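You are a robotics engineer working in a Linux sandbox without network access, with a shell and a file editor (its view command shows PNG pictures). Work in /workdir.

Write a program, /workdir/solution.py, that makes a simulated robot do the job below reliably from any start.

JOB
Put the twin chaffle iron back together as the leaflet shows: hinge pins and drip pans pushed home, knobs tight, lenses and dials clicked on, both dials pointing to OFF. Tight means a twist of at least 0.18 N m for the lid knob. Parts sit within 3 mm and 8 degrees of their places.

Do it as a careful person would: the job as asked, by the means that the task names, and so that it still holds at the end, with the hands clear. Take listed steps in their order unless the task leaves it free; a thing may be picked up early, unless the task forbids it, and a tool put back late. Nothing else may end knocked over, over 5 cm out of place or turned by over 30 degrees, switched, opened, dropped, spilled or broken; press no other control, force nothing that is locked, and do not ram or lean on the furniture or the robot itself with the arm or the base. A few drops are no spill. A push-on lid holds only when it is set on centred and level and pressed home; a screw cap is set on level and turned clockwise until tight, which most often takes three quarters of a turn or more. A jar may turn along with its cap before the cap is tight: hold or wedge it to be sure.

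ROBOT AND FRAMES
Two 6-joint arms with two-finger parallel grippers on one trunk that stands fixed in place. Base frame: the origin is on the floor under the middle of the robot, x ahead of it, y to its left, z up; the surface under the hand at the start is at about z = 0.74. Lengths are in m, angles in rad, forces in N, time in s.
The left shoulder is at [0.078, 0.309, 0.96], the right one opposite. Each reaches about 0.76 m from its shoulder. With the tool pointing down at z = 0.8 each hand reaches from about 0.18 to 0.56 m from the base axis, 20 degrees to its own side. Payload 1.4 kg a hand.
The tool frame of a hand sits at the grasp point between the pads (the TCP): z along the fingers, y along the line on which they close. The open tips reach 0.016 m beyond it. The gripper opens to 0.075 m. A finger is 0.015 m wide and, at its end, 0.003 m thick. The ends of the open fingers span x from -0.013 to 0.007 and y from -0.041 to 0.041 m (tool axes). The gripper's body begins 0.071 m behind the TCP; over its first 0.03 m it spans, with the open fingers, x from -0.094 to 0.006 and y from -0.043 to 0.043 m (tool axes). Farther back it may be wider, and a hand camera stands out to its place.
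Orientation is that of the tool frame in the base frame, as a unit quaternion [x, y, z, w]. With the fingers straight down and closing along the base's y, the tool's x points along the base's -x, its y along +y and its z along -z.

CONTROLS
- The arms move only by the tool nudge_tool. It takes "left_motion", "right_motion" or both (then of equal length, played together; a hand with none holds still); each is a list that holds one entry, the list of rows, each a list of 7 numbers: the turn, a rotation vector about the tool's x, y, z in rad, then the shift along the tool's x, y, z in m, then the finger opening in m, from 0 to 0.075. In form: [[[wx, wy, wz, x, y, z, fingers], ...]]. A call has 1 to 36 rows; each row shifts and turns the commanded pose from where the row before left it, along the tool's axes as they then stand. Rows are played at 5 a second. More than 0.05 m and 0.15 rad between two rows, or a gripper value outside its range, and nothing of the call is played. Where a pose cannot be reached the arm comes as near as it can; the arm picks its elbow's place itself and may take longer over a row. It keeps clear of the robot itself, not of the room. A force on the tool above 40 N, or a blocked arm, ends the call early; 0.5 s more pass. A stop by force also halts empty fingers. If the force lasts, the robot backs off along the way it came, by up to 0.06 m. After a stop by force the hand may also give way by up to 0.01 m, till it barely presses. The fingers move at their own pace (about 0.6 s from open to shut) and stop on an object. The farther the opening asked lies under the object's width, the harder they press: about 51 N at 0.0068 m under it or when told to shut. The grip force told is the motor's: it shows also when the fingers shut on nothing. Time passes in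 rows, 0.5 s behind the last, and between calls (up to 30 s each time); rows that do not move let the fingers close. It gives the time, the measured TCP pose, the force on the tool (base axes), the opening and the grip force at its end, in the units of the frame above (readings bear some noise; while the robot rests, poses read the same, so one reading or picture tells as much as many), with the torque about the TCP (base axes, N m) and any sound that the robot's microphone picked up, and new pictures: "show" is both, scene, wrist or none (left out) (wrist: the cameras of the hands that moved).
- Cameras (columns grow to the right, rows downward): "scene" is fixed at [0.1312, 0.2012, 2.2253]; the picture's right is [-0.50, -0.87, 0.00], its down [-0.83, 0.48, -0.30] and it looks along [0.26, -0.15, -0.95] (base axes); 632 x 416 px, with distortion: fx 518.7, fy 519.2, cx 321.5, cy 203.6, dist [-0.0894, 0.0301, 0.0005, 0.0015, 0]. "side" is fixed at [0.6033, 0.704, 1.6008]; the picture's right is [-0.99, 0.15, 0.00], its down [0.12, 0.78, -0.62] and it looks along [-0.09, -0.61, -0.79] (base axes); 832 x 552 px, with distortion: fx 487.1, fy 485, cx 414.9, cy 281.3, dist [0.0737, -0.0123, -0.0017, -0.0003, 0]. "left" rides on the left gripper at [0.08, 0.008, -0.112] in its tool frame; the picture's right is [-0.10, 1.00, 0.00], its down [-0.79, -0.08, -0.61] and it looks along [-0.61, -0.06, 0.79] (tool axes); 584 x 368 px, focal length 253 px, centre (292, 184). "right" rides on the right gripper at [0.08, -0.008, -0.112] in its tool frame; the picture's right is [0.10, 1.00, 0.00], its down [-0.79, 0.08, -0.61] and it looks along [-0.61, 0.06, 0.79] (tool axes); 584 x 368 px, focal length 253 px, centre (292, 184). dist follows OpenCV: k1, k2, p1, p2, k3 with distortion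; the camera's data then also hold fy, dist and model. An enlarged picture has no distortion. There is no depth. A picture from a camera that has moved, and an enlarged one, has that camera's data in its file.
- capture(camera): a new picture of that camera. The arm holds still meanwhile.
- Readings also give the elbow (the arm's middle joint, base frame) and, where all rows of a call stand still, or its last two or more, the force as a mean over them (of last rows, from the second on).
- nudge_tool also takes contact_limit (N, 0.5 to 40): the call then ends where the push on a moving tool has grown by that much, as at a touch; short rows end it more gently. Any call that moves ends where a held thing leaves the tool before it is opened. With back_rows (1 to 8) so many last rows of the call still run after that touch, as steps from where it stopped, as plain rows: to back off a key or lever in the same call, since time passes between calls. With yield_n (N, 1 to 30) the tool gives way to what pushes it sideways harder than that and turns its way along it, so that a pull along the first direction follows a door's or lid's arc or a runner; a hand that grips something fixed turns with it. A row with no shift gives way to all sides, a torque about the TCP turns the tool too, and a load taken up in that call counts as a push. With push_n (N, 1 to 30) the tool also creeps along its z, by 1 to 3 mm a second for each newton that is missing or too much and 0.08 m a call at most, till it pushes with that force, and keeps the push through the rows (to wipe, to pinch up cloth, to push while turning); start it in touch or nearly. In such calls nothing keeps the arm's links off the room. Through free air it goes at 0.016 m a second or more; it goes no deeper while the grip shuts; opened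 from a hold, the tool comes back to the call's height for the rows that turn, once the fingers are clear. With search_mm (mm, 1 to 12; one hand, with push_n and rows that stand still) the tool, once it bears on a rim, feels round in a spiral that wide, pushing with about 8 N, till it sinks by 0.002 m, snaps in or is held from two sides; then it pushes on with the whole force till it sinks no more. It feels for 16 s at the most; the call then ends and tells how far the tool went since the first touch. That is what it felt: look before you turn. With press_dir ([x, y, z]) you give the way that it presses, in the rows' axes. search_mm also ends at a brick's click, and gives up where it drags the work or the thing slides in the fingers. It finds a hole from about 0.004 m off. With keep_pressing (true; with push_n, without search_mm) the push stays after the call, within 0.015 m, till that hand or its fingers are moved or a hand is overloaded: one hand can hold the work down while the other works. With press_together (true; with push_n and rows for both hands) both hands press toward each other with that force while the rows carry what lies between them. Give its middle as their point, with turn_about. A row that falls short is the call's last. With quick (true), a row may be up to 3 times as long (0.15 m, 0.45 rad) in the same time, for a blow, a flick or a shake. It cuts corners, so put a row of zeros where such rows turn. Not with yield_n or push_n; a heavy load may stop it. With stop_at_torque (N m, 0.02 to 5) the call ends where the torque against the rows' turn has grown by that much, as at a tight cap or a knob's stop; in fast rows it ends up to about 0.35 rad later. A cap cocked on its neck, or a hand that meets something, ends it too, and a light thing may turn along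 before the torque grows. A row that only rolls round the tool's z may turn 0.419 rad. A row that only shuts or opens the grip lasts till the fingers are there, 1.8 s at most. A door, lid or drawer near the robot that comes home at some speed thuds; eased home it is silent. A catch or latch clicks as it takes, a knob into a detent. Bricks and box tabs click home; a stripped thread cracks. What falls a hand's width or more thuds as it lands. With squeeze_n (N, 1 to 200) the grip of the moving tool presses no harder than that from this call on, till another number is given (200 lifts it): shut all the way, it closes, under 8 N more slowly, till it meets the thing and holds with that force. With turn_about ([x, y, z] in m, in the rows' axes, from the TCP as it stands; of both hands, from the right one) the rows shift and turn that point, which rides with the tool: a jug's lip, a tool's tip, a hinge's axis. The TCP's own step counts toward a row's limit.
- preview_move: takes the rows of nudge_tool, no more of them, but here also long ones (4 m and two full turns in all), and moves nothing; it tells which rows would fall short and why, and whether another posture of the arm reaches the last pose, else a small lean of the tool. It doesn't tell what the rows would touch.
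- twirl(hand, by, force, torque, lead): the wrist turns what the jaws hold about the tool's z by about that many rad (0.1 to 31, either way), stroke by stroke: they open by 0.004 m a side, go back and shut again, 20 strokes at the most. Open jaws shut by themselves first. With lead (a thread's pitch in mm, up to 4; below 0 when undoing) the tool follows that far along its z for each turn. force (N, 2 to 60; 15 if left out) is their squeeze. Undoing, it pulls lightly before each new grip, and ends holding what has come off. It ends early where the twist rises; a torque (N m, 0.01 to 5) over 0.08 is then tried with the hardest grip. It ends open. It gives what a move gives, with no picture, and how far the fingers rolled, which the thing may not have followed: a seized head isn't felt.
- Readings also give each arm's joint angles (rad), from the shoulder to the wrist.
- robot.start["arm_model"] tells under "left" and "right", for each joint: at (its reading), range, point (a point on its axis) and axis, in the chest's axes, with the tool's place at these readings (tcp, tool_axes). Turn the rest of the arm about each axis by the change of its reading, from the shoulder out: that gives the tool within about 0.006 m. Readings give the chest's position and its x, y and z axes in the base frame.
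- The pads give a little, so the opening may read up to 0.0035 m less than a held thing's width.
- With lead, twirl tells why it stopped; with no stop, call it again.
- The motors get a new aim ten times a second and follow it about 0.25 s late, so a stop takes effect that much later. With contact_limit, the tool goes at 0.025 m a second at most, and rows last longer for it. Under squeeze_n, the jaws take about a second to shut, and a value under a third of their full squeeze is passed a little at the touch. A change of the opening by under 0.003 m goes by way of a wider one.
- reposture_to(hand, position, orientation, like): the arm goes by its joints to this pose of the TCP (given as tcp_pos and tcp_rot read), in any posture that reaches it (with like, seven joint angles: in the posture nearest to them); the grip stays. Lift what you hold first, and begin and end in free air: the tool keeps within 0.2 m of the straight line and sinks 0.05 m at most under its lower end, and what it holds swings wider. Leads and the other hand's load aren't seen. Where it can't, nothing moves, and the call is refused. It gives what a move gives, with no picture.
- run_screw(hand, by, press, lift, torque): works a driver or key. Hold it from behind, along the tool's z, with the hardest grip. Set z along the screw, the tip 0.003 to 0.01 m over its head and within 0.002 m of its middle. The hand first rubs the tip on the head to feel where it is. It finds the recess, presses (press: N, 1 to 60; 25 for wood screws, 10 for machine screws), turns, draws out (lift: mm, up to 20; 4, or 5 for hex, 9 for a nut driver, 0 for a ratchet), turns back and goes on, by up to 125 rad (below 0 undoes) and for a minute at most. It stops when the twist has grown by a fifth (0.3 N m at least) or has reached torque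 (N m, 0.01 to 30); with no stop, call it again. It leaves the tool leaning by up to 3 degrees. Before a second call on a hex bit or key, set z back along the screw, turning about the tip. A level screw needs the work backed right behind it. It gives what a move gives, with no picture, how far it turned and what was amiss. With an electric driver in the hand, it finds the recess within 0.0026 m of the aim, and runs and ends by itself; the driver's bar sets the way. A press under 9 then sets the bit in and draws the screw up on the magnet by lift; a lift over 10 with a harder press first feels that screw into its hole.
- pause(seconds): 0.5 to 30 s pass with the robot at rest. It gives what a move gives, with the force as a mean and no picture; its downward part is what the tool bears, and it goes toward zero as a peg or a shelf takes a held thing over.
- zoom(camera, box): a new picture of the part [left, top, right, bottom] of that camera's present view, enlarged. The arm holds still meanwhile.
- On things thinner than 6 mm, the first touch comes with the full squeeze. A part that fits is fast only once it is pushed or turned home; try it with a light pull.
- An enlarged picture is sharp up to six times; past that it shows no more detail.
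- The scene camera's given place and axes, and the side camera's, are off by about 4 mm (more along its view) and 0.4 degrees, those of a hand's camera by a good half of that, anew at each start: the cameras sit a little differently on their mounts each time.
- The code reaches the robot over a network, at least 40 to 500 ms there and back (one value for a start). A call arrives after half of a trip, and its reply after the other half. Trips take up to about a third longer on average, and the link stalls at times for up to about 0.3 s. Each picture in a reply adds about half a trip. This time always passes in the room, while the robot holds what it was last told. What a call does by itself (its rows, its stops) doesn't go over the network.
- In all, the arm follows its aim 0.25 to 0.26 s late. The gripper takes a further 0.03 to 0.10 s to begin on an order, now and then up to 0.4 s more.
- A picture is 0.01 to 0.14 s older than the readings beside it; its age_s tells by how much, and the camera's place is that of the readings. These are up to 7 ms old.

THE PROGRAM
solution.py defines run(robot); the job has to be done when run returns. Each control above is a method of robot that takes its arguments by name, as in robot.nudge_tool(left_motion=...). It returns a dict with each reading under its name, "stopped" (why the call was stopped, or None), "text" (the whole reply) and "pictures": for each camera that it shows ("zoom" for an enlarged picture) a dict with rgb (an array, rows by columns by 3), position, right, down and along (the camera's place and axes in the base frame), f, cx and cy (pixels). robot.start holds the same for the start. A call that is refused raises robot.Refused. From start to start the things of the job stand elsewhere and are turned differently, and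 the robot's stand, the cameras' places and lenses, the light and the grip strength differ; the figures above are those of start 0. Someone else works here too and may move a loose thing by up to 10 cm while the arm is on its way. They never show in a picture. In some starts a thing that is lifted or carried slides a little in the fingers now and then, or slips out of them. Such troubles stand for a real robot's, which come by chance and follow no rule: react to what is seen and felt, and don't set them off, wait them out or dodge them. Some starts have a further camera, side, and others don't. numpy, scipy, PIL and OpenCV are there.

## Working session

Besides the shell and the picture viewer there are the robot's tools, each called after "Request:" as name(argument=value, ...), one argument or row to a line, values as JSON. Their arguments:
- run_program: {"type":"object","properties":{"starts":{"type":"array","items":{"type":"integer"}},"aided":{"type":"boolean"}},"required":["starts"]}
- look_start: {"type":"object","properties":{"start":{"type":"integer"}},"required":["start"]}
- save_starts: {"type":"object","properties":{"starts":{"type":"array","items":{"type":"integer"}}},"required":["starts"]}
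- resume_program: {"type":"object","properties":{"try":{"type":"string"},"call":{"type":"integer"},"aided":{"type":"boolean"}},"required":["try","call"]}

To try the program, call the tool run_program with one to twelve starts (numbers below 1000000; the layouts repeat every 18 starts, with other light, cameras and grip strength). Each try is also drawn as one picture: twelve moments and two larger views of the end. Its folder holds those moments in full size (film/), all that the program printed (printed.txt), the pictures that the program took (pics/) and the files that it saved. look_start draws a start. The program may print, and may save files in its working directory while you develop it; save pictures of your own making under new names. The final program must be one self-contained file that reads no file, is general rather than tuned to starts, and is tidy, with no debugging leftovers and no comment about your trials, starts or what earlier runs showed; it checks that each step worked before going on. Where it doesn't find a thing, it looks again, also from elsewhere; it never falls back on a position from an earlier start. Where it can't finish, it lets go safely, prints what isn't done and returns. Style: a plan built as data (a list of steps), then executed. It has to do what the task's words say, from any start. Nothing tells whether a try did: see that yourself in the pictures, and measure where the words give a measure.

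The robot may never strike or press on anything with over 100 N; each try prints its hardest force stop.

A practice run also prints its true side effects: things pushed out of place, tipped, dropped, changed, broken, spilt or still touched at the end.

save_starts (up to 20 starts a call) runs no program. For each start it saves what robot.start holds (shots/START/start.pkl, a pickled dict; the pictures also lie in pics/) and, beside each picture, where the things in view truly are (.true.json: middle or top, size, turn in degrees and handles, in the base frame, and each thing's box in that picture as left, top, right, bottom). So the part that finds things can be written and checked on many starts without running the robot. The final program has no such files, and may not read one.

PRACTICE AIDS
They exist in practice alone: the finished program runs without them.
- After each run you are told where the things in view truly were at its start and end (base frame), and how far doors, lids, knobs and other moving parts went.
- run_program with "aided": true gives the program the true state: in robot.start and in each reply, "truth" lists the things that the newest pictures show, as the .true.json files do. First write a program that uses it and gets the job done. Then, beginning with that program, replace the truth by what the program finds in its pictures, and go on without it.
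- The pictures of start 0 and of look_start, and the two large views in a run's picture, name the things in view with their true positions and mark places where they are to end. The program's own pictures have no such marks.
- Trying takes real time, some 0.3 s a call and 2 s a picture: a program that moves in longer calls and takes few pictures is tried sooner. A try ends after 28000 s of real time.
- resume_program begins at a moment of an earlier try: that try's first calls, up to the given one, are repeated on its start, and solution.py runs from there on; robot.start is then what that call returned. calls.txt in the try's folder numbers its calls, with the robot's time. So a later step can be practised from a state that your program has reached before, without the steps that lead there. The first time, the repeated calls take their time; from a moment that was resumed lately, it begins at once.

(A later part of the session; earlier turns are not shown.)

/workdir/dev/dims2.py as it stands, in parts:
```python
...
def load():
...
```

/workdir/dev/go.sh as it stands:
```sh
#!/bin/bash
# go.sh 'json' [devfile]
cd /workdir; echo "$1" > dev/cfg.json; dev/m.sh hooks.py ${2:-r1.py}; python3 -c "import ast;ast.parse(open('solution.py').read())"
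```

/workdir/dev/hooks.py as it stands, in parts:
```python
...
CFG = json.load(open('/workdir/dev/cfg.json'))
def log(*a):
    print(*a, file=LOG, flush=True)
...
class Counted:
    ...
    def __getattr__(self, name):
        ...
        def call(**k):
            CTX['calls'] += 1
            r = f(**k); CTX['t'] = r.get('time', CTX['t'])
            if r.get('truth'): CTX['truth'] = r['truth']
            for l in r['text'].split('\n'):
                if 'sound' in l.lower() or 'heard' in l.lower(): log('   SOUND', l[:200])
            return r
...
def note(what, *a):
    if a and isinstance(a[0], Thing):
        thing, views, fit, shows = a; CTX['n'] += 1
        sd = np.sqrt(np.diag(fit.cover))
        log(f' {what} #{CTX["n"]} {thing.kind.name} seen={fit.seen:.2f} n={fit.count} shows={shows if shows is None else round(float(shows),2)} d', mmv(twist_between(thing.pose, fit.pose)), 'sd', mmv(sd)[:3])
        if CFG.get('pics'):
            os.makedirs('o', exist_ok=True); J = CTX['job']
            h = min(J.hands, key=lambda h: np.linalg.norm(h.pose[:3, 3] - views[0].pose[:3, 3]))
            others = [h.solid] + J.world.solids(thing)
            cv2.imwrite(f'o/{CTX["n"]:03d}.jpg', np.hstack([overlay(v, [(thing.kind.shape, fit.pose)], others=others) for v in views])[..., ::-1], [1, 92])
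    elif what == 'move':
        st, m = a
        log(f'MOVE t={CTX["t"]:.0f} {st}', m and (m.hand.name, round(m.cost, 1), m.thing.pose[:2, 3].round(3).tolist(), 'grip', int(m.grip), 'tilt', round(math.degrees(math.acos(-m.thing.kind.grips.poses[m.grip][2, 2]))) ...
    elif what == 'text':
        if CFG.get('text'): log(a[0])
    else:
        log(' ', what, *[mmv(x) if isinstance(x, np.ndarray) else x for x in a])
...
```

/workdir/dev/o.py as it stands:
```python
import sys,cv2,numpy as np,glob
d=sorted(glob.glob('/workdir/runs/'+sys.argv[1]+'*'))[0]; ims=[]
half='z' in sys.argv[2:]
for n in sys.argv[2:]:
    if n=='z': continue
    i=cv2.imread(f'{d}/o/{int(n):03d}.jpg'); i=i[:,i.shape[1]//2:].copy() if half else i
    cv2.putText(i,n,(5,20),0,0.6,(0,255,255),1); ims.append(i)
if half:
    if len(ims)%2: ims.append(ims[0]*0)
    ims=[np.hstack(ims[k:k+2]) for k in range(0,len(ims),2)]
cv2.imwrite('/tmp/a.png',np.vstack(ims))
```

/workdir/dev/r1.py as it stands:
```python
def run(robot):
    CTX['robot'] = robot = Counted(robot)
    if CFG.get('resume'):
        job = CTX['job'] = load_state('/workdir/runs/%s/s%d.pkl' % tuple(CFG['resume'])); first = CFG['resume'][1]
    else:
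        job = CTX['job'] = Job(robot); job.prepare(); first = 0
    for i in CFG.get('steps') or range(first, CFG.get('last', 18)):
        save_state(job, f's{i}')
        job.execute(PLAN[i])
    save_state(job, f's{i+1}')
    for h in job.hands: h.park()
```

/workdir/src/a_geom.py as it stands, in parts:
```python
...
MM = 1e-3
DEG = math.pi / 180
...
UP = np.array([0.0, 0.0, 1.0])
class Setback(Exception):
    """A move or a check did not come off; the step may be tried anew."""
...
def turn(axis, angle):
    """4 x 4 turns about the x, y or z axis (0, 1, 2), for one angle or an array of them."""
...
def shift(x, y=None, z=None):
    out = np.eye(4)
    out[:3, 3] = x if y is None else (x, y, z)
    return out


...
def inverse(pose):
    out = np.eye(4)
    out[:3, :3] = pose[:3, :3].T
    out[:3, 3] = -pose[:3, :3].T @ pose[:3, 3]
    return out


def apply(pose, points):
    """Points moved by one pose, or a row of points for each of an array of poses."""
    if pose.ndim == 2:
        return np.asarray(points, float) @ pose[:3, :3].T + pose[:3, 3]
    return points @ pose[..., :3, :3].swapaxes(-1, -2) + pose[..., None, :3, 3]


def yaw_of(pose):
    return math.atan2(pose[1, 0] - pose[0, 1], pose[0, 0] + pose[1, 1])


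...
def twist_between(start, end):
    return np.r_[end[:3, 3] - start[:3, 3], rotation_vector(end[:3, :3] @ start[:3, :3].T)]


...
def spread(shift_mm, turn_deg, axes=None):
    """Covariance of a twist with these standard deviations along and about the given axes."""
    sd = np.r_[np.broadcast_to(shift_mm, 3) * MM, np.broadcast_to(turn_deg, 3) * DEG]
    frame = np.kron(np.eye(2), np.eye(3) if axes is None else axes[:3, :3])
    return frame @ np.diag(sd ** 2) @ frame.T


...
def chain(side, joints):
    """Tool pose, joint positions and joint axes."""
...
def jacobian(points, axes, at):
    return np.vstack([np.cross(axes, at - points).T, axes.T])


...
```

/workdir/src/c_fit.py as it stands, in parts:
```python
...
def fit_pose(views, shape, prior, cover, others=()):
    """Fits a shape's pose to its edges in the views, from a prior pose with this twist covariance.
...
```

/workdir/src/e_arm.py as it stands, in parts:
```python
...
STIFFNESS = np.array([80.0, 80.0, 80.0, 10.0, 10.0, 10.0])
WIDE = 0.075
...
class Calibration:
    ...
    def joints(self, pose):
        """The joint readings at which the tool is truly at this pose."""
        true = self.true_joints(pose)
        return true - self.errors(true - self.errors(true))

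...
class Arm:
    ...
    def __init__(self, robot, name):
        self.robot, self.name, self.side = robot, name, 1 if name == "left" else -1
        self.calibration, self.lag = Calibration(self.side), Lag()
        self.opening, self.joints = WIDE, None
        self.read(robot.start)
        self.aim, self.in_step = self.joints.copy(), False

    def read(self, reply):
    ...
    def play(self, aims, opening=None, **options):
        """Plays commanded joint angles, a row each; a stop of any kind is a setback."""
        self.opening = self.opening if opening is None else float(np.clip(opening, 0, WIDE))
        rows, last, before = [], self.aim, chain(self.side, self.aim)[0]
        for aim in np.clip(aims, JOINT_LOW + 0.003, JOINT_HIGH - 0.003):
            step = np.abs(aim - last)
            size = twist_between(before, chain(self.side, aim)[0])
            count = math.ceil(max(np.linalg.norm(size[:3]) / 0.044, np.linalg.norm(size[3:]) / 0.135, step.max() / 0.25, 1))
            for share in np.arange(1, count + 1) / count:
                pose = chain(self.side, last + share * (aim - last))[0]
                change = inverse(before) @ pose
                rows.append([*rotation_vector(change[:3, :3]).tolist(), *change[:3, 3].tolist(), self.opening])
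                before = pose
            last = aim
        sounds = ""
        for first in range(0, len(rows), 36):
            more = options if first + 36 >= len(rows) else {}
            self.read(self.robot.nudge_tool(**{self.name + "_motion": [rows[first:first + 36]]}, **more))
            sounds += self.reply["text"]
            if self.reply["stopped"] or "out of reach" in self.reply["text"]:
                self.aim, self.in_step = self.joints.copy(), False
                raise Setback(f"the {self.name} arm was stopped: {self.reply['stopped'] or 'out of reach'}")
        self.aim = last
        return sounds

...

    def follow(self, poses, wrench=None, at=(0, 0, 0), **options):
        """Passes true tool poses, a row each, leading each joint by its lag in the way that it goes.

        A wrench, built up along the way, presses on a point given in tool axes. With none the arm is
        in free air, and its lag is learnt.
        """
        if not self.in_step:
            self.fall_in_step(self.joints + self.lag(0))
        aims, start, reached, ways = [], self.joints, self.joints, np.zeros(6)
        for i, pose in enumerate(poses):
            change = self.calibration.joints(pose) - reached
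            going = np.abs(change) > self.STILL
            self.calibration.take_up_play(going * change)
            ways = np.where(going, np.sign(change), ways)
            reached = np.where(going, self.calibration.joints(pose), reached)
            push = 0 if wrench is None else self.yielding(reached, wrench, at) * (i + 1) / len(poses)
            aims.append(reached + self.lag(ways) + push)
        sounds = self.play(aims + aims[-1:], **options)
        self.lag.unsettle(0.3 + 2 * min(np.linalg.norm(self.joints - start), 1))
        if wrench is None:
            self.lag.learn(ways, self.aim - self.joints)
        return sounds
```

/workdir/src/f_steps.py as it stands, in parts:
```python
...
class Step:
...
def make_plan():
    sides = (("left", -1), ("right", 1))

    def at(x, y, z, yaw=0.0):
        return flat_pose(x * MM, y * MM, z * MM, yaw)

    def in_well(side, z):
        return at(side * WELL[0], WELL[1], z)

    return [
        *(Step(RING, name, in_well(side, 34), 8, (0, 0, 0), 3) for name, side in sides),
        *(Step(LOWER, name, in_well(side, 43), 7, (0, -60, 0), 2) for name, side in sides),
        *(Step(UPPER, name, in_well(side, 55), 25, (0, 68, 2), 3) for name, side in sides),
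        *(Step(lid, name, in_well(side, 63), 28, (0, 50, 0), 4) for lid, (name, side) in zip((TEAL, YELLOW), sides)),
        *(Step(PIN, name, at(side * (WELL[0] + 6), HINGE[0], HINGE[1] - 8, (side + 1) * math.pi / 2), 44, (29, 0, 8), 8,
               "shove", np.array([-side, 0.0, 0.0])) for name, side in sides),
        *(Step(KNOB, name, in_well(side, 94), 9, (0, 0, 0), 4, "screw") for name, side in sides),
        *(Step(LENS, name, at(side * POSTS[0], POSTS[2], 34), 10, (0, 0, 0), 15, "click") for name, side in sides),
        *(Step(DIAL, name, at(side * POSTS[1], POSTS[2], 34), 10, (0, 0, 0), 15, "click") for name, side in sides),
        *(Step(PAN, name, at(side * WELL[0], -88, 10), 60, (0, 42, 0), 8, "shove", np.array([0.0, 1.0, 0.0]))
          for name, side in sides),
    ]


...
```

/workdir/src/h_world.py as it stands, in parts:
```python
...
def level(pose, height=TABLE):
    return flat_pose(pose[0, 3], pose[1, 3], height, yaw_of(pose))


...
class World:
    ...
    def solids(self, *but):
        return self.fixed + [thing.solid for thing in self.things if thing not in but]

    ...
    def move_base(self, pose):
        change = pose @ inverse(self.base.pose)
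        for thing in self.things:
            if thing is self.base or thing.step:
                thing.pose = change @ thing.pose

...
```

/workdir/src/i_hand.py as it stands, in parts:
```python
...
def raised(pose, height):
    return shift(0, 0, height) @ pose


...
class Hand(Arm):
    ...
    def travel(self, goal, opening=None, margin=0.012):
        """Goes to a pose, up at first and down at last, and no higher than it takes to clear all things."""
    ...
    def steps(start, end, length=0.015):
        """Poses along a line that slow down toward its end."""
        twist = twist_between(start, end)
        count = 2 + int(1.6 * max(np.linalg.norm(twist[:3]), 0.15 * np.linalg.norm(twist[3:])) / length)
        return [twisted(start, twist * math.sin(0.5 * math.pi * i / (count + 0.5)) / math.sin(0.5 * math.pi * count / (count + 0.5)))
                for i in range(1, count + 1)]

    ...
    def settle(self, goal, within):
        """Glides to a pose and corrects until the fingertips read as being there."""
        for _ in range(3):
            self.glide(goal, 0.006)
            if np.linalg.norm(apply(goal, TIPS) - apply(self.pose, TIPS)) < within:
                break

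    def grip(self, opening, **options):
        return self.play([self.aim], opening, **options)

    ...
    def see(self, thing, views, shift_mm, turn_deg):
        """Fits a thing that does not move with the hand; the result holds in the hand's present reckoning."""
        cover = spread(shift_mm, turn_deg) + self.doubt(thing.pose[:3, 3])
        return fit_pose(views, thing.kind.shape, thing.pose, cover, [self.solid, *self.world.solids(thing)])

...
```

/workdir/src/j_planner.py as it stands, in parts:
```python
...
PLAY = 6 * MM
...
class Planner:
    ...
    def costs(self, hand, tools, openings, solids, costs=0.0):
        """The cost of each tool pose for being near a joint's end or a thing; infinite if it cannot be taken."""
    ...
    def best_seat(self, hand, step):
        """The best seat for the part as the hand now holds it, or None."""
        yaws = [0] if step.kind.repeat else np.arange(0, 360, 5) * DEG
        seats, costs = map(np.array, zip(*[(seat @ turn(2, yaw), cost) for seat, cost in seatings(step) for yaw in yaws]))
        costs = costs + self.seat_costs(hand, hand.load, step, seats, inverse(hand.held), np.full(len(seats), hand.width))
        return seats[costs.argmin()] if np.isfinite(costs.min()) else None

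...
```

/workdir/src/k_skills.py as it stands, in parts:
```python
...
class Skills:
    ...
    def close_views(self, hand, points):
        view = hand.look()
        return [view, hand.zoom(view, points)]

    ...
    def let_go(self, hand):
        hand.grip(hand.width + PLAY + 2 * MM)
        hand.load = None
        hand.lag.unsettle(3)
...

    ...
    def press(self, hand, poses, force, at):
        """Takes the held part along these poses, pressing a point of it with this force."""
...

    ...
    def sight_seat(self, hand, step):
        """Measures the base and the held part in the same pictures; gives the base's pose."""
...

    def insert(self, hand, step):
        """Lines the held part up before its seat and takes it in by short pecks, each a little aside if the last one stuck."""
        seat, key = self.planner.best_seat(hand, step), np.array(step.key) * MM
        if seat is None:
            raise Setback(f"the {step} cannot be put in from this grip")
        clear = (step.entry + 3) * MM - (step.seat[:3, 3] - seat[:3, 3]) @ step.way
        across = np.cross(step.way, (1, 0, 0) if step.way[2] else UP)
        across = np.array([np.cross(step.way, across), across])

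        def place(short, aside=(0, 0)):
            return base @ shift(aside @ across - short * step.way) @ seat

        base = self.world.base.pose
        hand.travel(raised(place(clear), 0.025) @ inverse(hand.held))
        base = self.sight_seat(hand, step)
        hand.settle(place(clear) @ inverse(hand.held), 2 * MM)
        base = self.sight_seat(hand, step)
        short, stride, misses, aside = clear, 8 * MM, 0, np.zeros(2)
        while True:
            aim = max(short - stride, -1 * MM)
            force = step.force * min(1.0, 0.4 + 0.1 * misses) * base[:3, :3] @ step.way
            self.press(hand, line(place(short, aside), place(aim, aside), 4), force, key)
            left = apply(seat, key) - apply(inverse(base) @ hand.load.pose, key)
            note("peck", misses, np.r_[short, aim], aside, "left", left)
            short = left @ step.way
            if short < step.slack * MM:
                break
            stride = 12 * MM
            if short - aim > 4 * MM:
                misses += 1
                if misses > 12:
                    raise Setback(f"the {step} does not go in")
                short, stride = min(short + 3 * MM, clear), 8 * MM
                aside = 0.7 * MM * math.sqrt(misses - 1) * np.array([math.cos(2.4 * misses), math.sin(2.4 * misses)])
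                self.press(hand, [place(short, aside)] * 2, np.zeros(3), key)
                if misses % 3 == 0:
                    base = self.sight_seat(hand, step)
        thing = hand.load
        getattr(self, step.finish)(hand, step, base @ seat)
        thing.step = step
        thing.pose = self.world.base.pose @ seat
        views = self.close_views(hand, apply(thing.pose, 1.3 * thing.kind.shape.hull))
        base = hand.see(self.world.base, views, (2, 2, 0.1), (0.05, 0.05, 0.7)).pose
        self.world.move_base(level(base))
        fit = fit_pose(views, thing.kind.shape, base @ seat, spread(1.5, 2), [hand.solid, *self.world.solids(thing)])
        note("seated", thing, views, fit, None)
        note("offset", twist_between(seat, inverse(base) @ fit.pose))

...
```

Request:
run_program(
  starts=[2],
)

```text
start 2: the program ran to its end; ended at 602 s after 297 calls; force stops 0; side effects: none; picture: runs/021_start2/film.png
truly, at the start (base frame, m): twin chaffle iron base middle [0.523, -0.08, 0.781], turned -93.0 degrees; heating ring middle [0.325, 0.137, 0.744], turned -99.0 degrees; lower waffle plate middle [0.471, 0.153, 0.748], turned 90.0 degrees; upper waffle plate middle [0.342, 0.35, 0.764], turned 143.0 degrees; teal iron lid middle [0.553, 0.355, 0.755], turned 2.0 degrees; hinge pin middle [0.666, 0.127, 0.748], turned -64.0 degrees; drip pan middle [0.678, 0.261, 0.75], turned 86.0 degrees; heating ring middle [0.327, -0.02, 0.744], turned -119.0 degrees; lower waffle plate middle [0.476, -0.321, 0.748], turned -98.0 degrees; upper waffle plate middle [0.404, -0.529, 0.764], turned -56.0 degrees; yellow iron lid middle [0.588, -0.558, 0.755], turned 160.0 degrees; hinge pin middle [0.708, -0.415, 0.748], turned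 25.0 degrees; drip pan middle [0.64, -0.312, 0.75], turned -132.0 degrees; lid knob middle [0.361, 0.221, 0.75], turned 129.0 degrees; heat dial middle [0.318, -0.281, 0.749], turned 168.0 degrees; lamp lens middle [0.28, 0.052, 0.747], turned 126.0 degrees
truly, at the end (base frame, m): twin chaffle iron base middle [0.523, -0.08, 0.781], turned -93.0 degrees; heating ring middle [0.532, -0.155, 0.778], turned 137.0 degrees; lower waffle plate middle [0.514, -0.154, 0.792], turned -92.0 degrees; upper waffle plate middle [0.541, -0.156, 0.82], turned -93.0 degrees; teal iron lid middle [0.553, -0.008, 0.817], turned -93.0 degrees; hinge pin middle [0.666, 0.127, 0.748], turned -64.0 degrees; drip pan middle [0.678, 0.261, 0.75], turned 86.0 degrees; heating ring middle [0.54, -0.007, 0.778], turned 171.0 degrees; lower waffle plate middle [0.522, -0.007, 0.792], turned -92.0 degrees; upper waffle plate middle [0.548, -0.008, 0.82], turned -92.0 degrees; yellow iron lid middle [0.543, -0.156, 0.817], turned -94.0 degrees; hinge pin middle [0.708, -0.415, 0.748], turned 25.0 degrees; drip pan middle [0.64, -0.312, 0.75], turned -132.0 degrees; lid knob middle [0.361, 0.221, 0.75], turned 129.0 degrees; heat dial middle [0.318, -0.281, 0.749], turned 168.0 degrees; lamp lens middle [0.28, 0.052, 0.747], turned 126.0 degrees
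```

```bash
cd /workdir/runs/021_start2; cut -c1-150 log.txt | head -50 | tail -n +21; echo ...; tail -n +51 log.txt | grep -v '^    ' | cut -c1-130
```

```text
    look right located=True innov [-0.1  0.1  0.4  0.  -0.   0.1]
STATE s0 call=39 t=90 cpu=10
MOVE t=90 heating ring (left) ('right', np.float64(4.2), [0.323, -0.02], 'grip', 283, 'tilt', 40, False)
    follow r t=99 n=36 err [ 1.8  1.3  0.1 -0.2 -0.3 -0.5] lag [ -1. -10.   6.  -2. -13. -12.] F [ 2.  1. -0.] w=69.7 
    look right located=True innov [ 1.7  1.2 -1.7 -0.2 -0.1  0. ]
 sight #1 heating ring seen=0.70 n=456 shows=0.82 d [-0.3  1.3  0.3  0.1 -0.  -0.1] sd [0.1 0.2 0.1]
    follow r t=102 n=6 err [ 0.2 -1.8  0.2 -0.3  0.1 -0.3] lag [ -5.  15.   5.  -8. -17. -11.] F [-0.  1.  1.] w=69.7 
    look right located=True innov [-0.4  0.8  0.3 -0.  -0.1  0.2]
 sight #2 heating ring seen=0.59 n=452 shows=0.56 d [ 0.4  0.2  0.3  0.1 -0.  -0. ] sd [0.1 0.2 0.1]
    follow r t=105 n=7 err [-2.4 -0.9 -1.  -0.1  0.8  0.2] lag [ -2.  11.   6. -17.  -5.  -2.] F [-0. -2.  4.] w=70.1 
    follow r t=106 n=2 err [-2.9 -0.6 -0.7  0.   0.7  0.3] lag [ -1. -12.   5. -20.  12.  -2.] F [-1. -1.  0.] w=69.9 
    follow r t=107 n=2 err [ 1.7  0.5 -0.1  0.4 -0.2 -0.1] lag [  0. -13.  -2.  -5.  14.   4.] F [-0. -0. -0.] w=70.0 
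    look right located=True innov [-0.2 -0.  -0.2 -0.   0.   0.1]
 load #3 heating ring seen=0.56 n=394 shows=None d [ 1.3  0.1  0.9  0.7  1.3 -0.5] sd [0.1 0.4 0.1]
    follow r t=110 n=4 err [ 1.6  0.6 -0.5  0.1 -0.3  0. ] lag [ -2. -16.  -8.   4.   1.  -1.] F [-0.  0. -2.] w=55.4 
    follow r t=117 n=26 err [-0.7 -2.7 -0.5 -0.6  0.2 -0.3] lag [ -5.  10.  -9. -18.   3.   5.] F [-3. -2.  0.] w=55.4 
    look right located=True innov [ 0.2 -0.1  0.   0.  -0.  -0.1]
 base #4 base seen=0.63 n=725 shows=None d [ 0.2 -0.1  0.3 -0.1  0.1  0. ] sd [0.1 0.1 0.1]
 load #5 heating ring seen=0.50 n=386 shows=None d [-0.3 -0.6 -0.4 -1.4  1.1 -0. ] sd [0.3 0.2 0.1]
    follow r t=120 n=8 err [-1.1  1.4 -0.8  0.5  0.2  0.3] lag [ -5.  10.   3. -12.  -6.   3.] F [-1.  0.  1.] w=55.4 
    follow r t=121 n=2 err [-0.1 -0.3 -0.3 -0.  -0.1 -0. ] lag [ -3.  -1. -13.   3.   4.  -1.] F [-0. -1. -0.] w=55.4 
    look right located=False innov [0. 0. 0. 0. 0. 0.]
 base #6 base seen=0.67 n=591 shows=None d [ 0.2  0.4  0.8 -0.1 -0.1 -0. ] sd [0.1 0.1 0. ]
 load #7 heating ring seen=0.46 n=392 shows=None d [ 0.2  0.   0.3  0.4 -1.1  0. ] sd [0.3 0.2 0.1]
    press r t=124 n=4 err [-1.1  0.9 -2.7  0.3  0.1  0.3] lag [-3. 15.  2. 14. -1. -5.] F [-1. -2.  3.] w=55.4 
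  peck 0 [11.  3.] [0. 0.] left [ 1.   1.2 -0.3]
    follow r t=127 n=10 err [ 1.9  0.6 -0.7  0.3 -0.4  0.1] lag [ -1. -18. -11.  15.  -0.  -3.] F [-0.  0.  0.] w=63.5 
    look right located=True innov [ 0.3 -0.5 -0.3 -0.  -0.  -0.1]
 seated #8 heating ring seen=0.69 n=402 shows=None d [-0.5  0.2  0.9  0.3 -0.5  0. ] sd [0.2 0.2 0.1]
  offset [-0.1 -0.5  0.7  0.5  0.5 -0. ]
...
STATE s1 call=65 t=127 cpu=14
MOVE t=127 heating ring (right) ('right', np.float64(5.6), [0.321, 0.137], 'grip', 539, 'tilt', 40, False)
 sight #9 heating ring seen=0.67 n=456 shows=0.81 d [-0.6  1.3  0.3  0.1 -0.   0. ] sd [0.1 0.1 0.1]
 sight #10 heating ring seen=0.54 n=452 shows=0.51 d [-0.2  0.1  0.4  0.1 -0.   0. ] sd [0.1 0.2 0.1]
 load #11 heating ring seen=0.48 n=392 shows=None d [-1.  -0.9  0.8  0.2  0.7 -0.3] sd [0.2 0.3 0.1]
 base #12 base seen=0.58 n=880 shows=None d [-0.4 -0.3  0.  -0.   0.2  0. ] sd [0.1 0.  0.1]
 load #13 heating ring seen=0.47 n=386 shows=None d [-0.6 -0.  -0.4 -0.2  1.5  0. ] sd [0.4 0.1 0.2]
 base #14 base seen=0.62 n=792 shows=None d [-0.1  0.4 -0.5 -0.2  0.1  0.1] sd [0.1 0.  0.1]
 load #15 heating ring seen=0.55 n=392 shows=None d [ 0.3 -0.1  0.3 -0.3 -1.6  0. ] sd [0.4 0.1 0.1]
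  peck 0 [11.  3.] [0. 0.] left [ 0.1  0.8 -0.7]
 seated #16 heating ring seen=0.71 n=400 shows=None d [-0.3  0.3  0.3 -0.2 -0.6  0. ] sd [0.3 0.1 0.1]
  offset [-0.2 -0.3  0.7  0.7 -0.1 -0. ]
STATE s2 call=90 t=164 cpu=18
MOVE t=164 lower plate (left) ('right', np.float64(4.4), [0.49, -0.322], 'grip', 9, 'tilt', 30, False)
 sight #17 lower plate seen=0.54 n=736 shows=0.97 d [ 0.6 -0.  -0.7  0.   0.1 -0.6] sd [0.2 0.  0.1]
 sight #18 lower plate seen=0.52 n=660 shows=0.97 d [-0.  -0.  -0.5 -0.   0.1  0.1] sd [0.2 0.1 0.1]
 load #19 lower plate seen=0.52 n=522 shows=None d [ 0.3 -0.3 -0.   0.  -0.   0.1] sd [0.2 0.1 0.1]
 base #20 base seen=0.61 n=1019 shows=None d [ 0.3 -0.  -0.   0.   0.  -0.1] sd [0.1 0.  0.1]
 load #21 lower plate seen=0.50 n=499 shows=None d [ 0.  -0.2 -0.   0.  -0.1 -0.2] sd [0.2 0.1 0.1]
 base #22 base seen=0.57 n=932 shows=None d [ 0.3 -0.3 -0.3 -0.   0.1 -0.1] sd [0.1 0.  0.1]
 load #23 lower plate seen=0.52 n=505 shows=None d [ 0.  -0.1  0.   0.   0.  -0.2] sd [0.2 0.1 0.1]
  peck 0 [10.  2.] [0. 0.] left [-1.2 -0.  -0.7]
 seated #24 lower plate seen=0.61 n=584 shows=None d [-0.4 -0.1 -0.2  0.   0.   0.6] sd [0.2 0.  0.1]
  offset [ 0.1 -0.4  0.1 -0.  -0.   0.6]
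STATE s3 call=115 t=205 cpu=25
MOVE t=205 lower plate (right) ('left', np.float64(12.6), [0.449, 0.154], 'grip', 22, 'tilt', 15, [0.44, 0.15])
 sight #25 lower plate seen=0.71 n=359 shows=0.99 d [-0.3  0.  -0.3 -0.   0.  -0.4] sd [0.2 0.1 0.3]
 sight #26 lower plate seen=0.74 n=401 shows=0.99 d [ 0.1  0.  -0.3  0.   0.   0. ] sd [0.1 0.  0.2]
 load #27 lower plate seen=0.80 n=406 shows=None d [ 0.6  0.4  0.1  0.   0.9 -0.3] sd [0.1 0.1 0.1]
 load #28 lower plate seen=0.76 n=405 shows=None d [ 0.1  0.  -0.2 -0.   0.1  0.1] sd [0.1 0.1 0.1]
MOVE t=266 lower plate (right) ('right', np.float64(4.4), [0.439, 0.152], 'grip', 9, 'tilt', 30, False)
 sight #29 lower plate seen=0.52 n=730 shows=0.94 d [ 1.9 -1.2  0.9  0.  -0.3 -0.2] sd [0.1 0.1 0.1]
 sight #30 lower plate seen=0.53 n=644 shows=0.99 d [ 0.1 -0.8 -0.5  0.   0.   0. ] sd [0.1 0.1 0.1]
 load #31 lower plate seen=0.51 n=474 shows=None d [-0.3  0.6  0.  -0.  -0.1 -0.6] sd [0.2 0.2 0.1]
 base #32 base seen=0.57 n=868 shows=None d [-0.6  0.5  0.  -0.1 -0.1  0. ] sd [0.1 0.  0.1]
 load #33 lower plate seen=0.49 n=500 shows=None d [ 0.   0.2 -0.   0.1 -0.1 -0. ] sd [0.2 0.1 0.1]
 base #34 base seen=0.51 n=729 shows=None d [ 0.1  0.2  0.4 -0.  -0.1 -0. ] sd [0.1 0.1 0.1]
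 load #35 lower plate seen=0.50 n=499 shows=None d [-0.   0.1  0.1  0.1 -0.1  0. ] sd [0.2 0.1 0.1]
  peck 0 [10.  2.] [0. 0.] left [-0.   0.8 -0.9]
 seated #36 lower plate seen=0.62 n=610 shows=None d [-0.7  0.1 -0.   0.   0.1  0.6] sd [0.2 0.  0.1]
  offset [-0.  -0.7  0.  -0.2  0.   0.6]
STATE s4 call=165 t=326 cpu=36
MOVE t=326 upper plate (left) ('right', np.float64(5.9), [0.393, -0.533], 'grip', 169, 'tilt', 30, False)
 sight #37 upper plate seen=0.55 n=1024 shows=0.9 d [ 0.2  0.1 -0.5 -0.1  0.   0.1] sd [0.1 0.1 0.1]
 sight #38 upper plate seen=0.54 n=1040 shows=0.9 d [-0.   0.1 -0.5 -0.   0.  -0.1] sd [0.1 0.1 0.1]
 load #39 upper plate seen=0.52 n=932 shows=None d [ 0.1  0.4  0.  -0.2  0.2  0. ] sd [0.1 0.1 0.1]
 base #40 base seen=0.65 n=295 shows=None d [ 0.7 -0.6 -0.3  0.   0.1 -0.1] sd [0.1 0.1 0.1]
 load #41 upper plate seen=0.50 n=921 shows=None d [ 0.   0.   0.  -0.  -0.1  0. ] sd [0.1 0.  0.1]
 base #42 base seen=0.62 n=308 shows=None d [ 0.3 -0.2 -0.5  0.1  0.1  0. ] sd [0.1 0.1 0.1]
 load #43 upper plate seen=0.50 n=920 shows=None d [-0.  0. -0.  0. -0.  0.] sd [0.1 0.  0.1]
  peck 0 [28. 20.] [0. 0.] left [ -1.1   5.9 -12.3]
  peck 0 [12.3  0.3] [0. 0.] left [0.4 2.  0.2]
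 seated #44 upper plate seen=0.45 n=1064 shows=None d [-0.2  0.1 -1.  -0.1 -0.   0.5] sd [0.1 0.  0.1]
  offset [-0.1 -0.3 -0.5  0.2 -0.1  0.5]
STATE s5 call=190 t=373 cpu=43
MOVE t=373 upper plate (right) ('left', np.float64(14.4), [0.343, 0.358], 'grip', 262, 'tilt', 15, [0.36, 0.33])
 sight #45 upper plate seen=0.64 n=1164 shows=0.96 d [ 0.1  0.1 -0.5  0.1  0.2 -0.2] sd [0.  0.  0.1]
 sight #46 upper plate seen=0.61 n=1074 shows=0.93 d [-0.  -0.  -0.4  0.   0.1 -0. ] sd [0.  0.  0.1]
 load #47 upper plate seen=0.59 n=964 shows=None d [-0.1 -0.2 -0.2 -0.   0.  -0. ] sd [0.  0.1 0.1]
 load #48 upper plate seen=0.59 n=966 shows=None d [-0.  -0.  -0.  -0.2  0.1  0.2] sd [0.  0.  0.1]
MOVE t=431 upper plate (right) ('left', np.float64(6.2), [0.359, 0.326], 'grip', 109, 'tilt', 50, False)
 sight #49 upper plate seen=0.63 n=798 shows=0.96 d [ 0.3 -1.5 -0.1  0.1 -0.1 -0.2] sd [0.1 0.1 0.1]
 sight #50 upper plate seen=0.59 n=1004 shows=0.94 d [-0.2  0.2 -0.2  0.2  0.1 -0. ] sd [0.1 0.1 0. ]
 load #51 upper plate seen=0.69 n=820 shows=None d [-0.2  1.   0.3  0.  -0.1 -0.1] sd [0.1 0.1 0. ]
 base #52 base seen=0.66 n=170 shows=None d [-0.2 -0.2 -0.3 -0.1  0.  -0.2] sd [0.1 0.1 0.1]
 load #53 upper plate seen=0.66 n=822 shows=None d [-0.1  0.2  0.   0.   0.   0. ] sd [0.1 0.1 0. ]
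 base #54 base seen=0.75 n=179 shows=None d [-0.4  0.2  0.   0.1  0.2  0.2] sd [0.1 0.1 0.1]
 load #55 upper plate seen=0.66 n=813 shows=None d [-0.1  0.1  0.  -0.  -0.   0. ] sd [0.1 0.1 0. ]
  peck 0 [28. 20.] [0. 0.] left [ 2.5  5.6 -6.1]
  peck 0 [ 6.1 -1. ] [0. 0.] left [-0.5  0.9  0.4]
 seated #56 upper plate seen=0.55 n=1003 shows=None d [-0.1 -2.5 -0.1  0.1 -0.1 -0. ] sd [0.1 0.1 0. ]
  offset [ 2.4 -0.1 -0.   0.1 -0.   0. ]
STATE s6 call=241 t=478 cpu=54
MOVE t=478 teal lid (left) ('left', np.float64(3.9), [0.548, 0.343], 'grip', 106, 'tilt', 35, False)
 sight #57 teal lid seen=0.65 n=1404 shows=0.93 d [ 0.3  0.3 -0.4 -0.2  0.2 -0. ] sd [0.1 0.1 0.1]
 sight #58 teal lid seen=0.62 n=1511 shows=0.91 d [-0.1  0.1 -0.4 -0.2  0.2  0. ] sd [0.  0.1 0.1]
 load #59 teal lid seen=0.65 n=1264 shows=None d [-0.7 -0.   0.4 -0.   0.1 -0.2] sd [0.1 0.1 0. ]
 base #60 base seen=0.64 n=167 shows=None d [-0.1 -1.  -0.5  0.1  0.1 -0.1] sd [0.1 0.1 0.1]
 load #61 teal lid seen=0.68 n=1258 shows=None d [-0.2 -0.   0.1 -0.2  0.2  0.2] sd [0.1 0.1 0. ]
 base #62 base seen=0.58 n=278 shows=None d [-0.2  0.1 -0.3  0.1  0.1  0.1] sd [0.1 0.1 0.1]
 load #63 teal lid seen=0.70 n=1260 shows=None d [-0.   0.1  0.1  0.1 -0.1 -0.2] sd [0.1 0.1 0. ]
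  peck 0 [31. 23.] [0. 0.] left [  2.9   5.5 -11. ]
  peck 0 [11. -1.] [0. 0.] left [-0.4  1.7  2.1]
 seated #64 teal lid seen=0.72 n=1457 shows=None d [-1.5  0.  -1.2  0.2  0.6  0.2] sd [0.1 0.1 0.1]
  offset [ 0.3 -1.8 -0.4 -0.3  0.4  0.2]
STATE s7 call=266 t=520 cpu=63
MOVE t=520 yellow lid (right) ('right', np.float64(4.3), [0.589, -0.543], 'grip', 265, 'tilt', 30, False)
 sight #65 yellow lid seen=0.60 n=1500 shows=0.89 d [ 0.6 -0.6 -0.6  0.3  0.3 -0.2] sd [0.1 0.  0.1]
 sight #66 yellow lid seen=0.57 n=1571 shows=0.85 d [-0.  -0.  -0.5  0.3  0.3 -0.1] sd [0.1 0.  0.1]
 load #67 yellow lid seen=0.59 n=1360 shows=None d [-0.3  0.1  0.3  0.3  0.2  0.5] sd [0.1 0.1 0.1]
 base #68 base seen=0.58 n=187 shows=None d [-0.9  0.3 -0.6  0.1  0.1  0.1] sd [0.1 0.1 0.2]
 load #69 yellow lid seen=0.63 n=1358 shows=None d [-0.1 -0.2  0.1 -0.   0.1  0.9] sd [0.  0.1 0. ]
 base #70 base seen=0.56 n=291 shows=None d [ 0.2 -0.2 -0.5  0.1  0.2  0.1] sd [0.1 0.1 0.1]
 load #71 yellow lid seen=0.63 n=1350 shows=None d [-0.  -0.1  0.1  0.1 -0.  -0.1] sd [0.  0.1 0. ]
  peck 0 [31. 23.] [0. 0.] left [ -0.3   1.6 -19.1]
  peck 0 [19.1  7.1] [0. 0.] left [ 0.1  4.  -1.9]
 seated #72 yellow lid seen=0.67 n=1520 shows=None d [-3.8 -0.5 -1.4 -0.2  0.3 -0.7] sd [0.  0.1 0.1]
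  offset [ 0.5 -3.9 -0.7 -0.1 -0.4 -0.7]
STATE s8 call=295 t=586 cpu=72
```

```bash
cd /workdir; python3 - <<'EOF'
p='src/e_arm.py'; s=open(p).read()
s=s.replace('''            if self.reply["stopped"] or "out of reach" in self.reply["text"]:
                self.aim, self.in_step = self.joints.copy(), False
''','''            if self.reply["stopped"] or "out of reach" in self.reply["text"]:
                self.aim, self.in_step = self.joints.copy(), "now the measured one" in str(self.reply["stopped"])
''')
s=s.replace('''        sounds = self.play(aims + aims[-1:], **options)
''','''        self.ways = ways
        sounds = self.play(aims + aims[-1:], **options)
''').replace("self.opening, self.joints = WIDE, None","self.opening, self.joints, self.ways = WIDE, None, np.zeros(6)")
s=s.replace('''    def follow(''','''    def exerted(self, at):
        """The force and torque that the arm puts on a point (in tool axes), judged by how far its joints lag."""
        pose, points, axes = chain(self.side, self.joints)
        return np.linalg.solve(jacobian(points, axes, apply(pose, at)).T, STIFFNESS * (self.aim - self.joints - self.lag(self.ways)))

    def follow(''')
open(p,'w').write(s)

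p='src/k_skills.py'; s=open(p).read()
a=s.index("    def insert(")
s=s[:a]+'''    def insert(self, hand, step):
        """Lines the held part up before its seat and takes it in by short pecks, each a little aside if the last one stuck."""
        seat, key = self.planner.best_seat(hand, step), np.array(step.key) * MM
        if seat is None:
            raise Setback(f"the {step} cannot be put in from this grip")
        clear = (step.entry + 3) * MM - (step.seat[:3, 3] - seat[:3, 3]) @ step.way
        across = np.cross(step.way, (1, 0, 0) if step.way[2] else UP)
        axes = np.array([np.cross(step.way, across), across, -step.way])

        def place(offset):
            return base @ shift(offset @ axes) @ seat

        def found():
            return axes @ (apply(inverse(base) @ hand.load.pose, key) - apply(seat, key))

        def move(goal, force=0.0):
            start = np.r_[goal[:2], found()[2]]
            poses = [place(start), *hand.steps(place(start), place(goal), 0.004)]
            note("text", self.press(hand, poses, force * base[:3, :3] @ step.way, key))
            note("peck", goal, force, "found", found(), "exerted", hand.exerted(apply(hand.held, key))[:3] / 1e3)
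            return found()

        base, hover = self.world.base.pose, np.array([0, 0, clear])
        hand.travel(raised(place(hover), 0.025) @ inverse(hand.held))
        base = self.sight_seat(hand, step)
        hand.settle(place(hover) @ inverse(hand.held), 2 * MM)
        base = self.sight_seat(hand, step)
        now, misses, bias, aside, stride = found(), 0, np.zeros(2), np.zeros(2), 8 * MM
        while now[2] > step.slack * MM:
            goal = np.r_[aside + bias, max(now[2] - stride, step.slack * MM - 4.5 * MM)]
            now, stride = move(goal), 12 * MM
            bias = np.clip(bias + 0.5 * (aside - now[:2]), -2 * MM, 2 * MM)
            if now[2] > max(goal[2] + 3.5 * MM, step.slack * MM):
                before, now = now, move(np.r_[now[:2], now[2] - MM], step.force)
                if now[2] > max(before[2] - 2.5 * MM, step.slack * MM):
                    misses, stride = misses + 1, 8 * MM
                    if misses > 12:
                        raise Setback(f"the {step} does not go in")
                    aside = 0.7 * MM * math.sqrt(misses - 1) * np.array([math.cos(2.4 * misses), math.sin(2.4 * misses)])
                    now = move(np.r_[aside + bias, min(before[2] + 4 * MM, clear + MM)])
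                    if misses % 3 == 0:
                        base = self.sight_seat(hand, step)
        if step.finish == "centre":
            for _ in range(4):
                if np.linalg.norm(now[:2]) < 0.8 * MM:
                    break
                move(np.r_[bias, 3 * MM])
                now = move(np.r_[bias, -1.5 * MM])
                bias -= 0.5 * now[:2]
        thing = hand.load
        getattr(self, step.finish)(hand, step, place(np.r_[now[:2], 0]))
        thing.step = step
        thing.pose = self.world.base.pose @ step.seat @ turn(2, 0 if step.kind.repeat else yaw_of(seat))
        self.inspect(hand, thing)

    def inspect(self, hand, thing):
        step = thing.step
        views = self.close_views(hand, apply(thing.pose, 1.3 * thing.kind.shape.hull))
        base = hand.see(self.world.base, views, (2, 2, 0.1), (0.05, 0.05, 0.7)).pose
        self.world.move_base(level(base))
        seat = inverse(self.world.base.pose) @ thing.pose
        cover = spread((1.5, 1.5, 1.5), (2, 2, 2))
        fit = fit_pose(views, thing.kind.shape, base @ seat, cover, [hand.solid, *self.world.solids(thing)])
        note("seated", thing, views, fit, None)
        note("offset", twist_between(seat, inverse(base) @ fit.pose))

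    def rest(self, hand, step, seat):
        self.let_go(hand)

    centre = rest

    def click(self, hand, step, seat):
        way, key = self.world.base.pose[:3, :3] @ step.way, np.array(step.key) * MM
        for force in (3, 6, 9, 12, 16, 20) if step.way[2] else (3, 5, 7, 9):
            sounds = self.press(hand, [seat] * 3, force * way, key)
            note("click", force, (apply(hand.load.pose, key) - apply(seat, key)) @ self.world.base.pose[:3, :3], "click" in sounds)
            if "click" in sounds:
                break
        self.press(hand, [hand.load.pose] * 2, np.zeros(3), key)
        self.let_go(hand)

    shove = click

    def screw(self, hand, step, seat):
        knob, held = hand.load, hand.held
        yaws = np.arange(-80, 81, 5) * DEG
        tools = seat @ turn(2, yaws) @ inverse(held)
        free = self.planner.costs(hand, tools, np.full(len(yaws), hand.width + PLAY), self.world.solids(knob)) < 8
        low = high = len(yaws) // 2
        while low > 0 and free[low - 1]:
            low -= 1
        while high < len(yaws) - 1 and free[high + 1]:
            high += 1
        note("stroke", yaws[low] / DEG, yaws[high] / DEG)
        first, width, at = len(yaws) // 2, hand.width, held[:3, 3]
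        for stroke in range(12):
            hand.grip(0, squeeze_n=12)
            for a in range(first, low, -4):
                hand.follow(tools[max(a - 4, low):a][::-1], np.r_[0, 0, -1.5, 0, 0, 0], at)
                e = hand.exerted(at)
                note("turn", stroke, round(yaws[max(a - 4, low)] / DEG), twist_between(tools[max(a - 4, low)] @ held, hand.pose @ held), e[:3] / 1e3, e[3:] / 10, np.array(hand.reply[hand.name + "_moment"]) / 10, hand.width)
            if e[5] < -0.25:
                break
            hand.grip(width + PLAY + 2 * MM)
            hand.follow(tools[low:high + 1:2])
            hand.settle(tools[high], 1.5 * MM)
            first = high
        self.let_go(hand)
        hand.grip(hand.opening, squeeze_n=200)
'''
open(p,'w').write(s)
p='src/f_steps.py'; s=open(p).read()
s=s.replace("25, (0, 68, 2), 3)","25, (0, 68, 2), 2, \"centre\")").replace("28, (0, 50, 0), 4)","28, (0, 50, 0), 2.5, \"centre\")").replace("in_well(side, 63)","in_well(side, 62.5)")
s=s.replace("44, (29, 0, 8), 8,","44, (29, 0, 8), 3,").replace('9, (0, 0, 0), 4, "screw")','9, (0, 0, 0), 2.5, "screw", slack=5.5)').replace('10, (0, 0, 0), 15, "click")','10, (0, 0, 0), 2.5, "click", slack=4.5)').replace("60, (0, 42, 0), 8,","60, (0, 42, 0), 3,")
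s=s.replace("np.array([-side, 0.0, 0.0]))","np.array([-side, 0.0, 0.0]), 5)").replace("np.array([0.0, 1.0, 0.0]))","np.array([0.0, 1.0, 0.0]), 5)")
open(p,'w').write(s)
p='dev/hooks.py'; s=open(p).read()
s=s.replace("'sound' in l.lower() or 'heard' in l.lower()","not l.startswith(('left', 'right', 'time', 'chest')) and name in ('nudge_tool', 'pause')").replace("SOUND","TEXT")
s=s.replace("""log(f' {what} #""","""(CFG.get('fits', 1) or fit.seen < 0.4 or what == 'seated') and log(f' {what} #""")
open(p,'w').write(s)
EOF
dev/go.sh '{"v":0,"pics":1,"fits":0,"steps":[6,7,8,9],"resume":["021_start2",6]}'; sed -i 's/    job = CTX/    job = CTX/' dev/r1.py
```

```text
(no output)
```

Request:
resume_program(
  try="021_start2",
  call=241,
)

```text
start 2: the program ran to its end; ended at 820 s after 163 calls; force stops 0; side effects: none; picture: runs/022_start2/film.png
truly, at the start (base frame, m): twin chaffle iron base middle [0.523, -0.08, 0.781], turned -93.0 degrees; heating ring middle [0.325, 0.137, 0.744], turned -99.0 degrees; lower waffle plate middle [0.471, 0.153, 0.748], turned 90.0 degrees; upper waffle plate middle [0.342, 0.35, 0.764], turned 143.0 degrees; teal iron lid middle [0.553, 0.355, 0.755], turned 2.0 degrees; hinge pin middle [0.666, 0.127, 0.748], turned -64.0 degrees; drip pan middle [0.678, 0.261, 0.75], turned 86.0 degrees; heating ring middle [0.327, -0.02, 0.744], turned -119.0 degrees; lower waffle plate middle [0.476, -0.321, 0.748], turned -98.0 degrees; upper waffle plate middle [0.404, -0.529, 0.764], turned -56.0 degrees; yellow iron lid middle [0.588, -0.558, 0.755], turned 160.0 degrees; hinge pin middle [0.708, -0.415, 0.748], turned 25.0 degrees; drip pan middle [0.64, -0.312, 0.75], turned -132.0 degrees; lid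 knob middle [0.361, 0.221, 0.75], turned 129.0 degrees; heat dial middle [0.318, -0.281, 0.749], turned 168.0 degrees; lamp lens middle [0.28, 0.052, 0.747], turned 126.0 degrees
truly, at the end (base frame, m): twin chaffle iron base middle [0.523, -0.08, 0.781], turned -93.0 degrees; heating ring middle [0.532, -0.155, 0.778], turned 137.0 degrees; lower waffle plate middle [0.515, -0.154, 0.792], turned -92.0 degrees; upper waffle plate middle [0.542, -0.155, 0.82], turned -93.0 degrees; teal iron lid middle [0.553, -0.009, 0.817], turned -93.0 degrees; hinge pin middle [0.618, 0.005, 0.811], turned -95.0 degrees; drip pan middle [0.678, 0.261, 0.75], turned 86.0 degrees; heating ring middle [0.54, -0.008, 0.778], turned 171.0 degrees; lower waffle plate middle [0.522, -0.007, 0.792], turned -92.0 degrees; upper waffle plate middle [0.55, -0.009, 0.82], turned -93.0 degrees; yellow iron lid middle [0.546, -0.155, 0.817], turned -93.0 degrees; hinge pin middle [0.608, -0.167, 0.811], turned 87.0 degrees; drip pan middle [0.64, -0.312, 0.75], turned -132.0 degrees; lid knob middle [0.361, 0.221, 0.75], turned 129.0 degrees; heat dial middle [0.318, -0.281, 0.749], turned 168.0 degrees; lamp lens middle [0.28, 0.052, 0.747], turned 126.0 degrees
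```

```bash
cd /workdir/runs/022_start2; cut -c1-150 log.txt
```

```text
STATE s6 call=241 t=0 cpu=2
MOVE t=0 teal lid (left) ('left', np.float64(3.9), [0.548, 0.343], 'grip', 106, 'tilt', 35, False)
    look left located=False innov [0. 0. 0. 0. 0. 0.]
  peck [ 0.   0.  22.5] 0.0 found [ 1.4  0.7 21.8] exerted [ 3.4 -2.4  0.8]
  peck [-0.7 -0.4  9.8] 0.0 found [-1.3  0.4 10.4] exerted [ 4.1 -2.6  0.7]
  peck [-0.  -0.6 -1.6] 0.0 found [ 1.3 -0.8 -0.5] exerted [-3.9  2.3 -1.1]
  peck [-0.7 -0.2  3. ] 0.0 found [-0.3  1.1 -0.1] exerted [-1.3  1.   0.3]
  peck [-0.7 -0.2 -1.5] 0.0 found [ 0.4 -1.2 -1.1] exerted [-1.6  0.6 -0.1]
  peck [-0.9  0.4  3. ] 0.0 found [-0.7  1.2 -0.1] exerted [-3.4  2.2 -0. ]
  peck [-0.9  0.4 -1.5] 0.0 found [-1.5 -0.6 -0.8] exerted [-0.3  0.1  0.2]
  peck [-0.1  0.7  3. ] 0.0 found [ 0.7  0.  -0.1] exerted [-0.9  0.2  0.8]
  peck [-0.1  0.7 -1.5] 0.0 found [-1.6  0.2 -1. ] exerted [-1.4  1.1  0.1]
  peck [0.7 0.6 3. ] 0.0 found [1.1 0.8 0.2] exerted [ 2.4 -1.7  1.2]
  peck [ 0.7  0.6 -1.5] 0.0 found [-1.6  1.5 -1. ] exerted [1.  0.  0.2]
    look left located=False innov [0. 0. 0. 0. 0. 0.]
 seated #8 teal lid seen=0.72 n=1451 shows=None d [-1.1 -0.1 -0.7  0.3  0.6  0.4] sd [0.1 0.1 0.1]
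  offset [ 0.3 -1.4  0.1 -0.3  0.4  0.4]
STATE s7 call=274 t=535 cpu=13
MOVE t=535 yellow lid (right) ('right', np.float64(4.3), [0.589, -0.543], 'grip', 265, 'tilt', 30, False)
  peck [ 0.   0.  20.6] 0.0 found [ 0.4 -0.2 23.9] exerted [-7.1 -0.9 -2.9]
  peck [-0.2  0.1 11.9] 0.0 found [-0.5 -0.3 14.3] exerted [-1.9 -0.2 -1.2]
  peck [0.1 0.3 2.3] 0.0 found [1.9 0.3 5.9] exerted [-8.6 -1.8 -3. ]
  peck [1.9 0.3 4.9] 2.5 found [ 1.5  4.6 -0.6] exerted [ 2.  -0.2 -0.9]
  peck [-0.9  0.1  3. ] 0.0 found [0.7 0.5 4.7] exerted [ 1.6 -0.4 -0.5]
  peck [-0.9  0.1 -1.5] 0.0 found [0.2 0.5 0.2] exerted [-3.3 -0.8 -1.4]
 seated #16 yellow lid seen=0.66 n=1497 shows=None d [-0.   0.3 -1.  -0.2  0.3 -1. ] sd [0.  0.1 0.1]
  offset [-0.4 -0.2 -0.2 -0.1 -0.3 -1. ]
STATE s8 call=309 t=612 cpu=24
MOVE t=612 hinge pin (left) ('left', np.float64(7.3), [0.661, 0.129], 'grip', 43, 'tilt', 40, False)
  peck [ 0.  0. 22.] 0.0 found [ 2.7  0.8 26.3] exerted [11.7 -6.7  1.9]
  peck [ 2.7  0.8 25.3] 3 found [ 0.3  0.1 13.5] exerted [-2.3 -1.   0.9]
  peck [-1.3 -0.4  1.5] 0.0 found [-0.2 -0.7  4.8] exerted [ 5.4 -3.9  0.9]
  click 3 [ 7.6 -1.3  0.6] False
  click 5 [11.4 -1.9  2. ] False
  click 7 [14.6 -2.7  1.4] False
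  click 9 [16.3 -2.9  1.2] False
 seated #24 hinge pin seen=0.42 n=212 shows=None d [ 1.7  2.8 -2.2  2.4  6.7 -6.5] sd [0.8 0.2 0.5]
  offset [-2.7  1.5 -1.2 -6.7  2.2 -6.5]
STATE s9 call=346 t=694 cpu=35
MOVE t=694 hinge pin (right) ('right', np.float64(9.8), [0.705, -0.413], 'grip', 13, 'tilt', 50, False)
    look right located=False innov [0. 0. 0. 0. 0. 0.]
  peck [ 0.   0.  37.9] 0.0 found [ 1.   1.3 41.8] exerted [ 2.1 -0.4 -0. ]
  peck [ 1.   1.3 40.8] 3 found [ 0.9  0.3 40.5] exerted [ 9.7 -0.7  0.2]
  peck [-0.5 -0.7 45.8] 0.0 found [ 0.6 -1.1 44. ] exerted [-7.2  2.2 -0.1]
  peck [-0.5 -0.7 36. ] 0.0 found [ 3.9 -0.7 39.1] exerted [-4.4  1.6  0.4]
  peck [-2.  -0.3 27.1] 0.0 found [ 4.3 -0.5 31.6] exerted [-6.1  2.7  0.7]
  peck [ 4.3 -0.5 30.6] 3 found [ 4.9 -1.5 22.2] exerted [ 5.  -1.6  1.4]
  peck [-2.  -0.  10.2] 0.0 found [ 3.  -0.4 14.1] exerted [-6.2  2.5  0.6]
  peck [ 3.  -0.4 13.1] 3 found [ 3.9 -1.1  9.9] exerted [3.6 1.1 1.1]
  peck [-2.   0.2  0.5] 0.0 found [ 3.7 -0.2  7.9] exerted [-2.6  2.4  0.2]
  peck [ 3.7 -0.2  6.9] 3 found [ 4.3 -0.7  6.2] exerted [ 1.8  1.8 -0.6]
  peck [-1.9 -0.5 11.9] 0.0 found [ 3.9 -0.6 12.7] exerted [ 1.2 -0.7  1.4]
  peck [-1.9 -0.5  4.7] 0.0 found [ 3.5 -0.1  9.6] exerted [ 8.9 -1.9  1.3]
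  peck [ 3.5 -0.1  8.6] 3 found [ 4.2 -1.1  6.4] exerted [ 7.3 -0.1  0.1]
  peck [-1.9 -0.8  0.5] 0.0 found [4. 0. 8.] exerted [0.9 1.1 0.6]
  peck [4. 0. 7.] 3 found [ 4.3 -0.8  5.3] exerted [ 5.1  0.6 -0.3]
  peck [-1.9 -1.1  0.5] 0.0 found [ 3.6 -0.   7.5] exerted [-1.8  1.9  0.7]
  peck [ 3.6 -0.   6.5] 3 found [ 4.4 -0.5  5.4] exerted [-1.1  2.6 -0.4]
  peck [-1.4  0.  11.5] 0.0 found [ 3.9 -0.5 12. ] exerted [-0.6 -0.1  1. ]
  peck [-1.4  0.   4. ] 0.0 found [-0.5 -0.7  6.9] exerted [4.  0.1 0.1]
  peck [-0.8  0.8  0.5] 0.0 found [-0.8 -0.3  3.6] exerted [ 5.3 -0.1 -0.4]
  click 3 [-2.1 -0.8 -0.2] False
  click 5 [-4.  -1.7  0.3] False
  click 7 [-5.9 -2.1  0.7] False
  click 9 [-7.  -2.6  1.2] False
 seated #34 hinge pin seen=0.75 n=208 shows=None d [ 0.9 -0.9 -1.2  2.7 -7.  -0.7] sd [0.2 0.6 0.2]
  offset [ 0.9  0.9 -0.5  7.   3.1 -0.7]
STATE s10 call=402 t=804 cpu=49
```

```bash
cd /workdir; python3 dev/o.py 022 23 24 33 34
```

```text
(no output)
```

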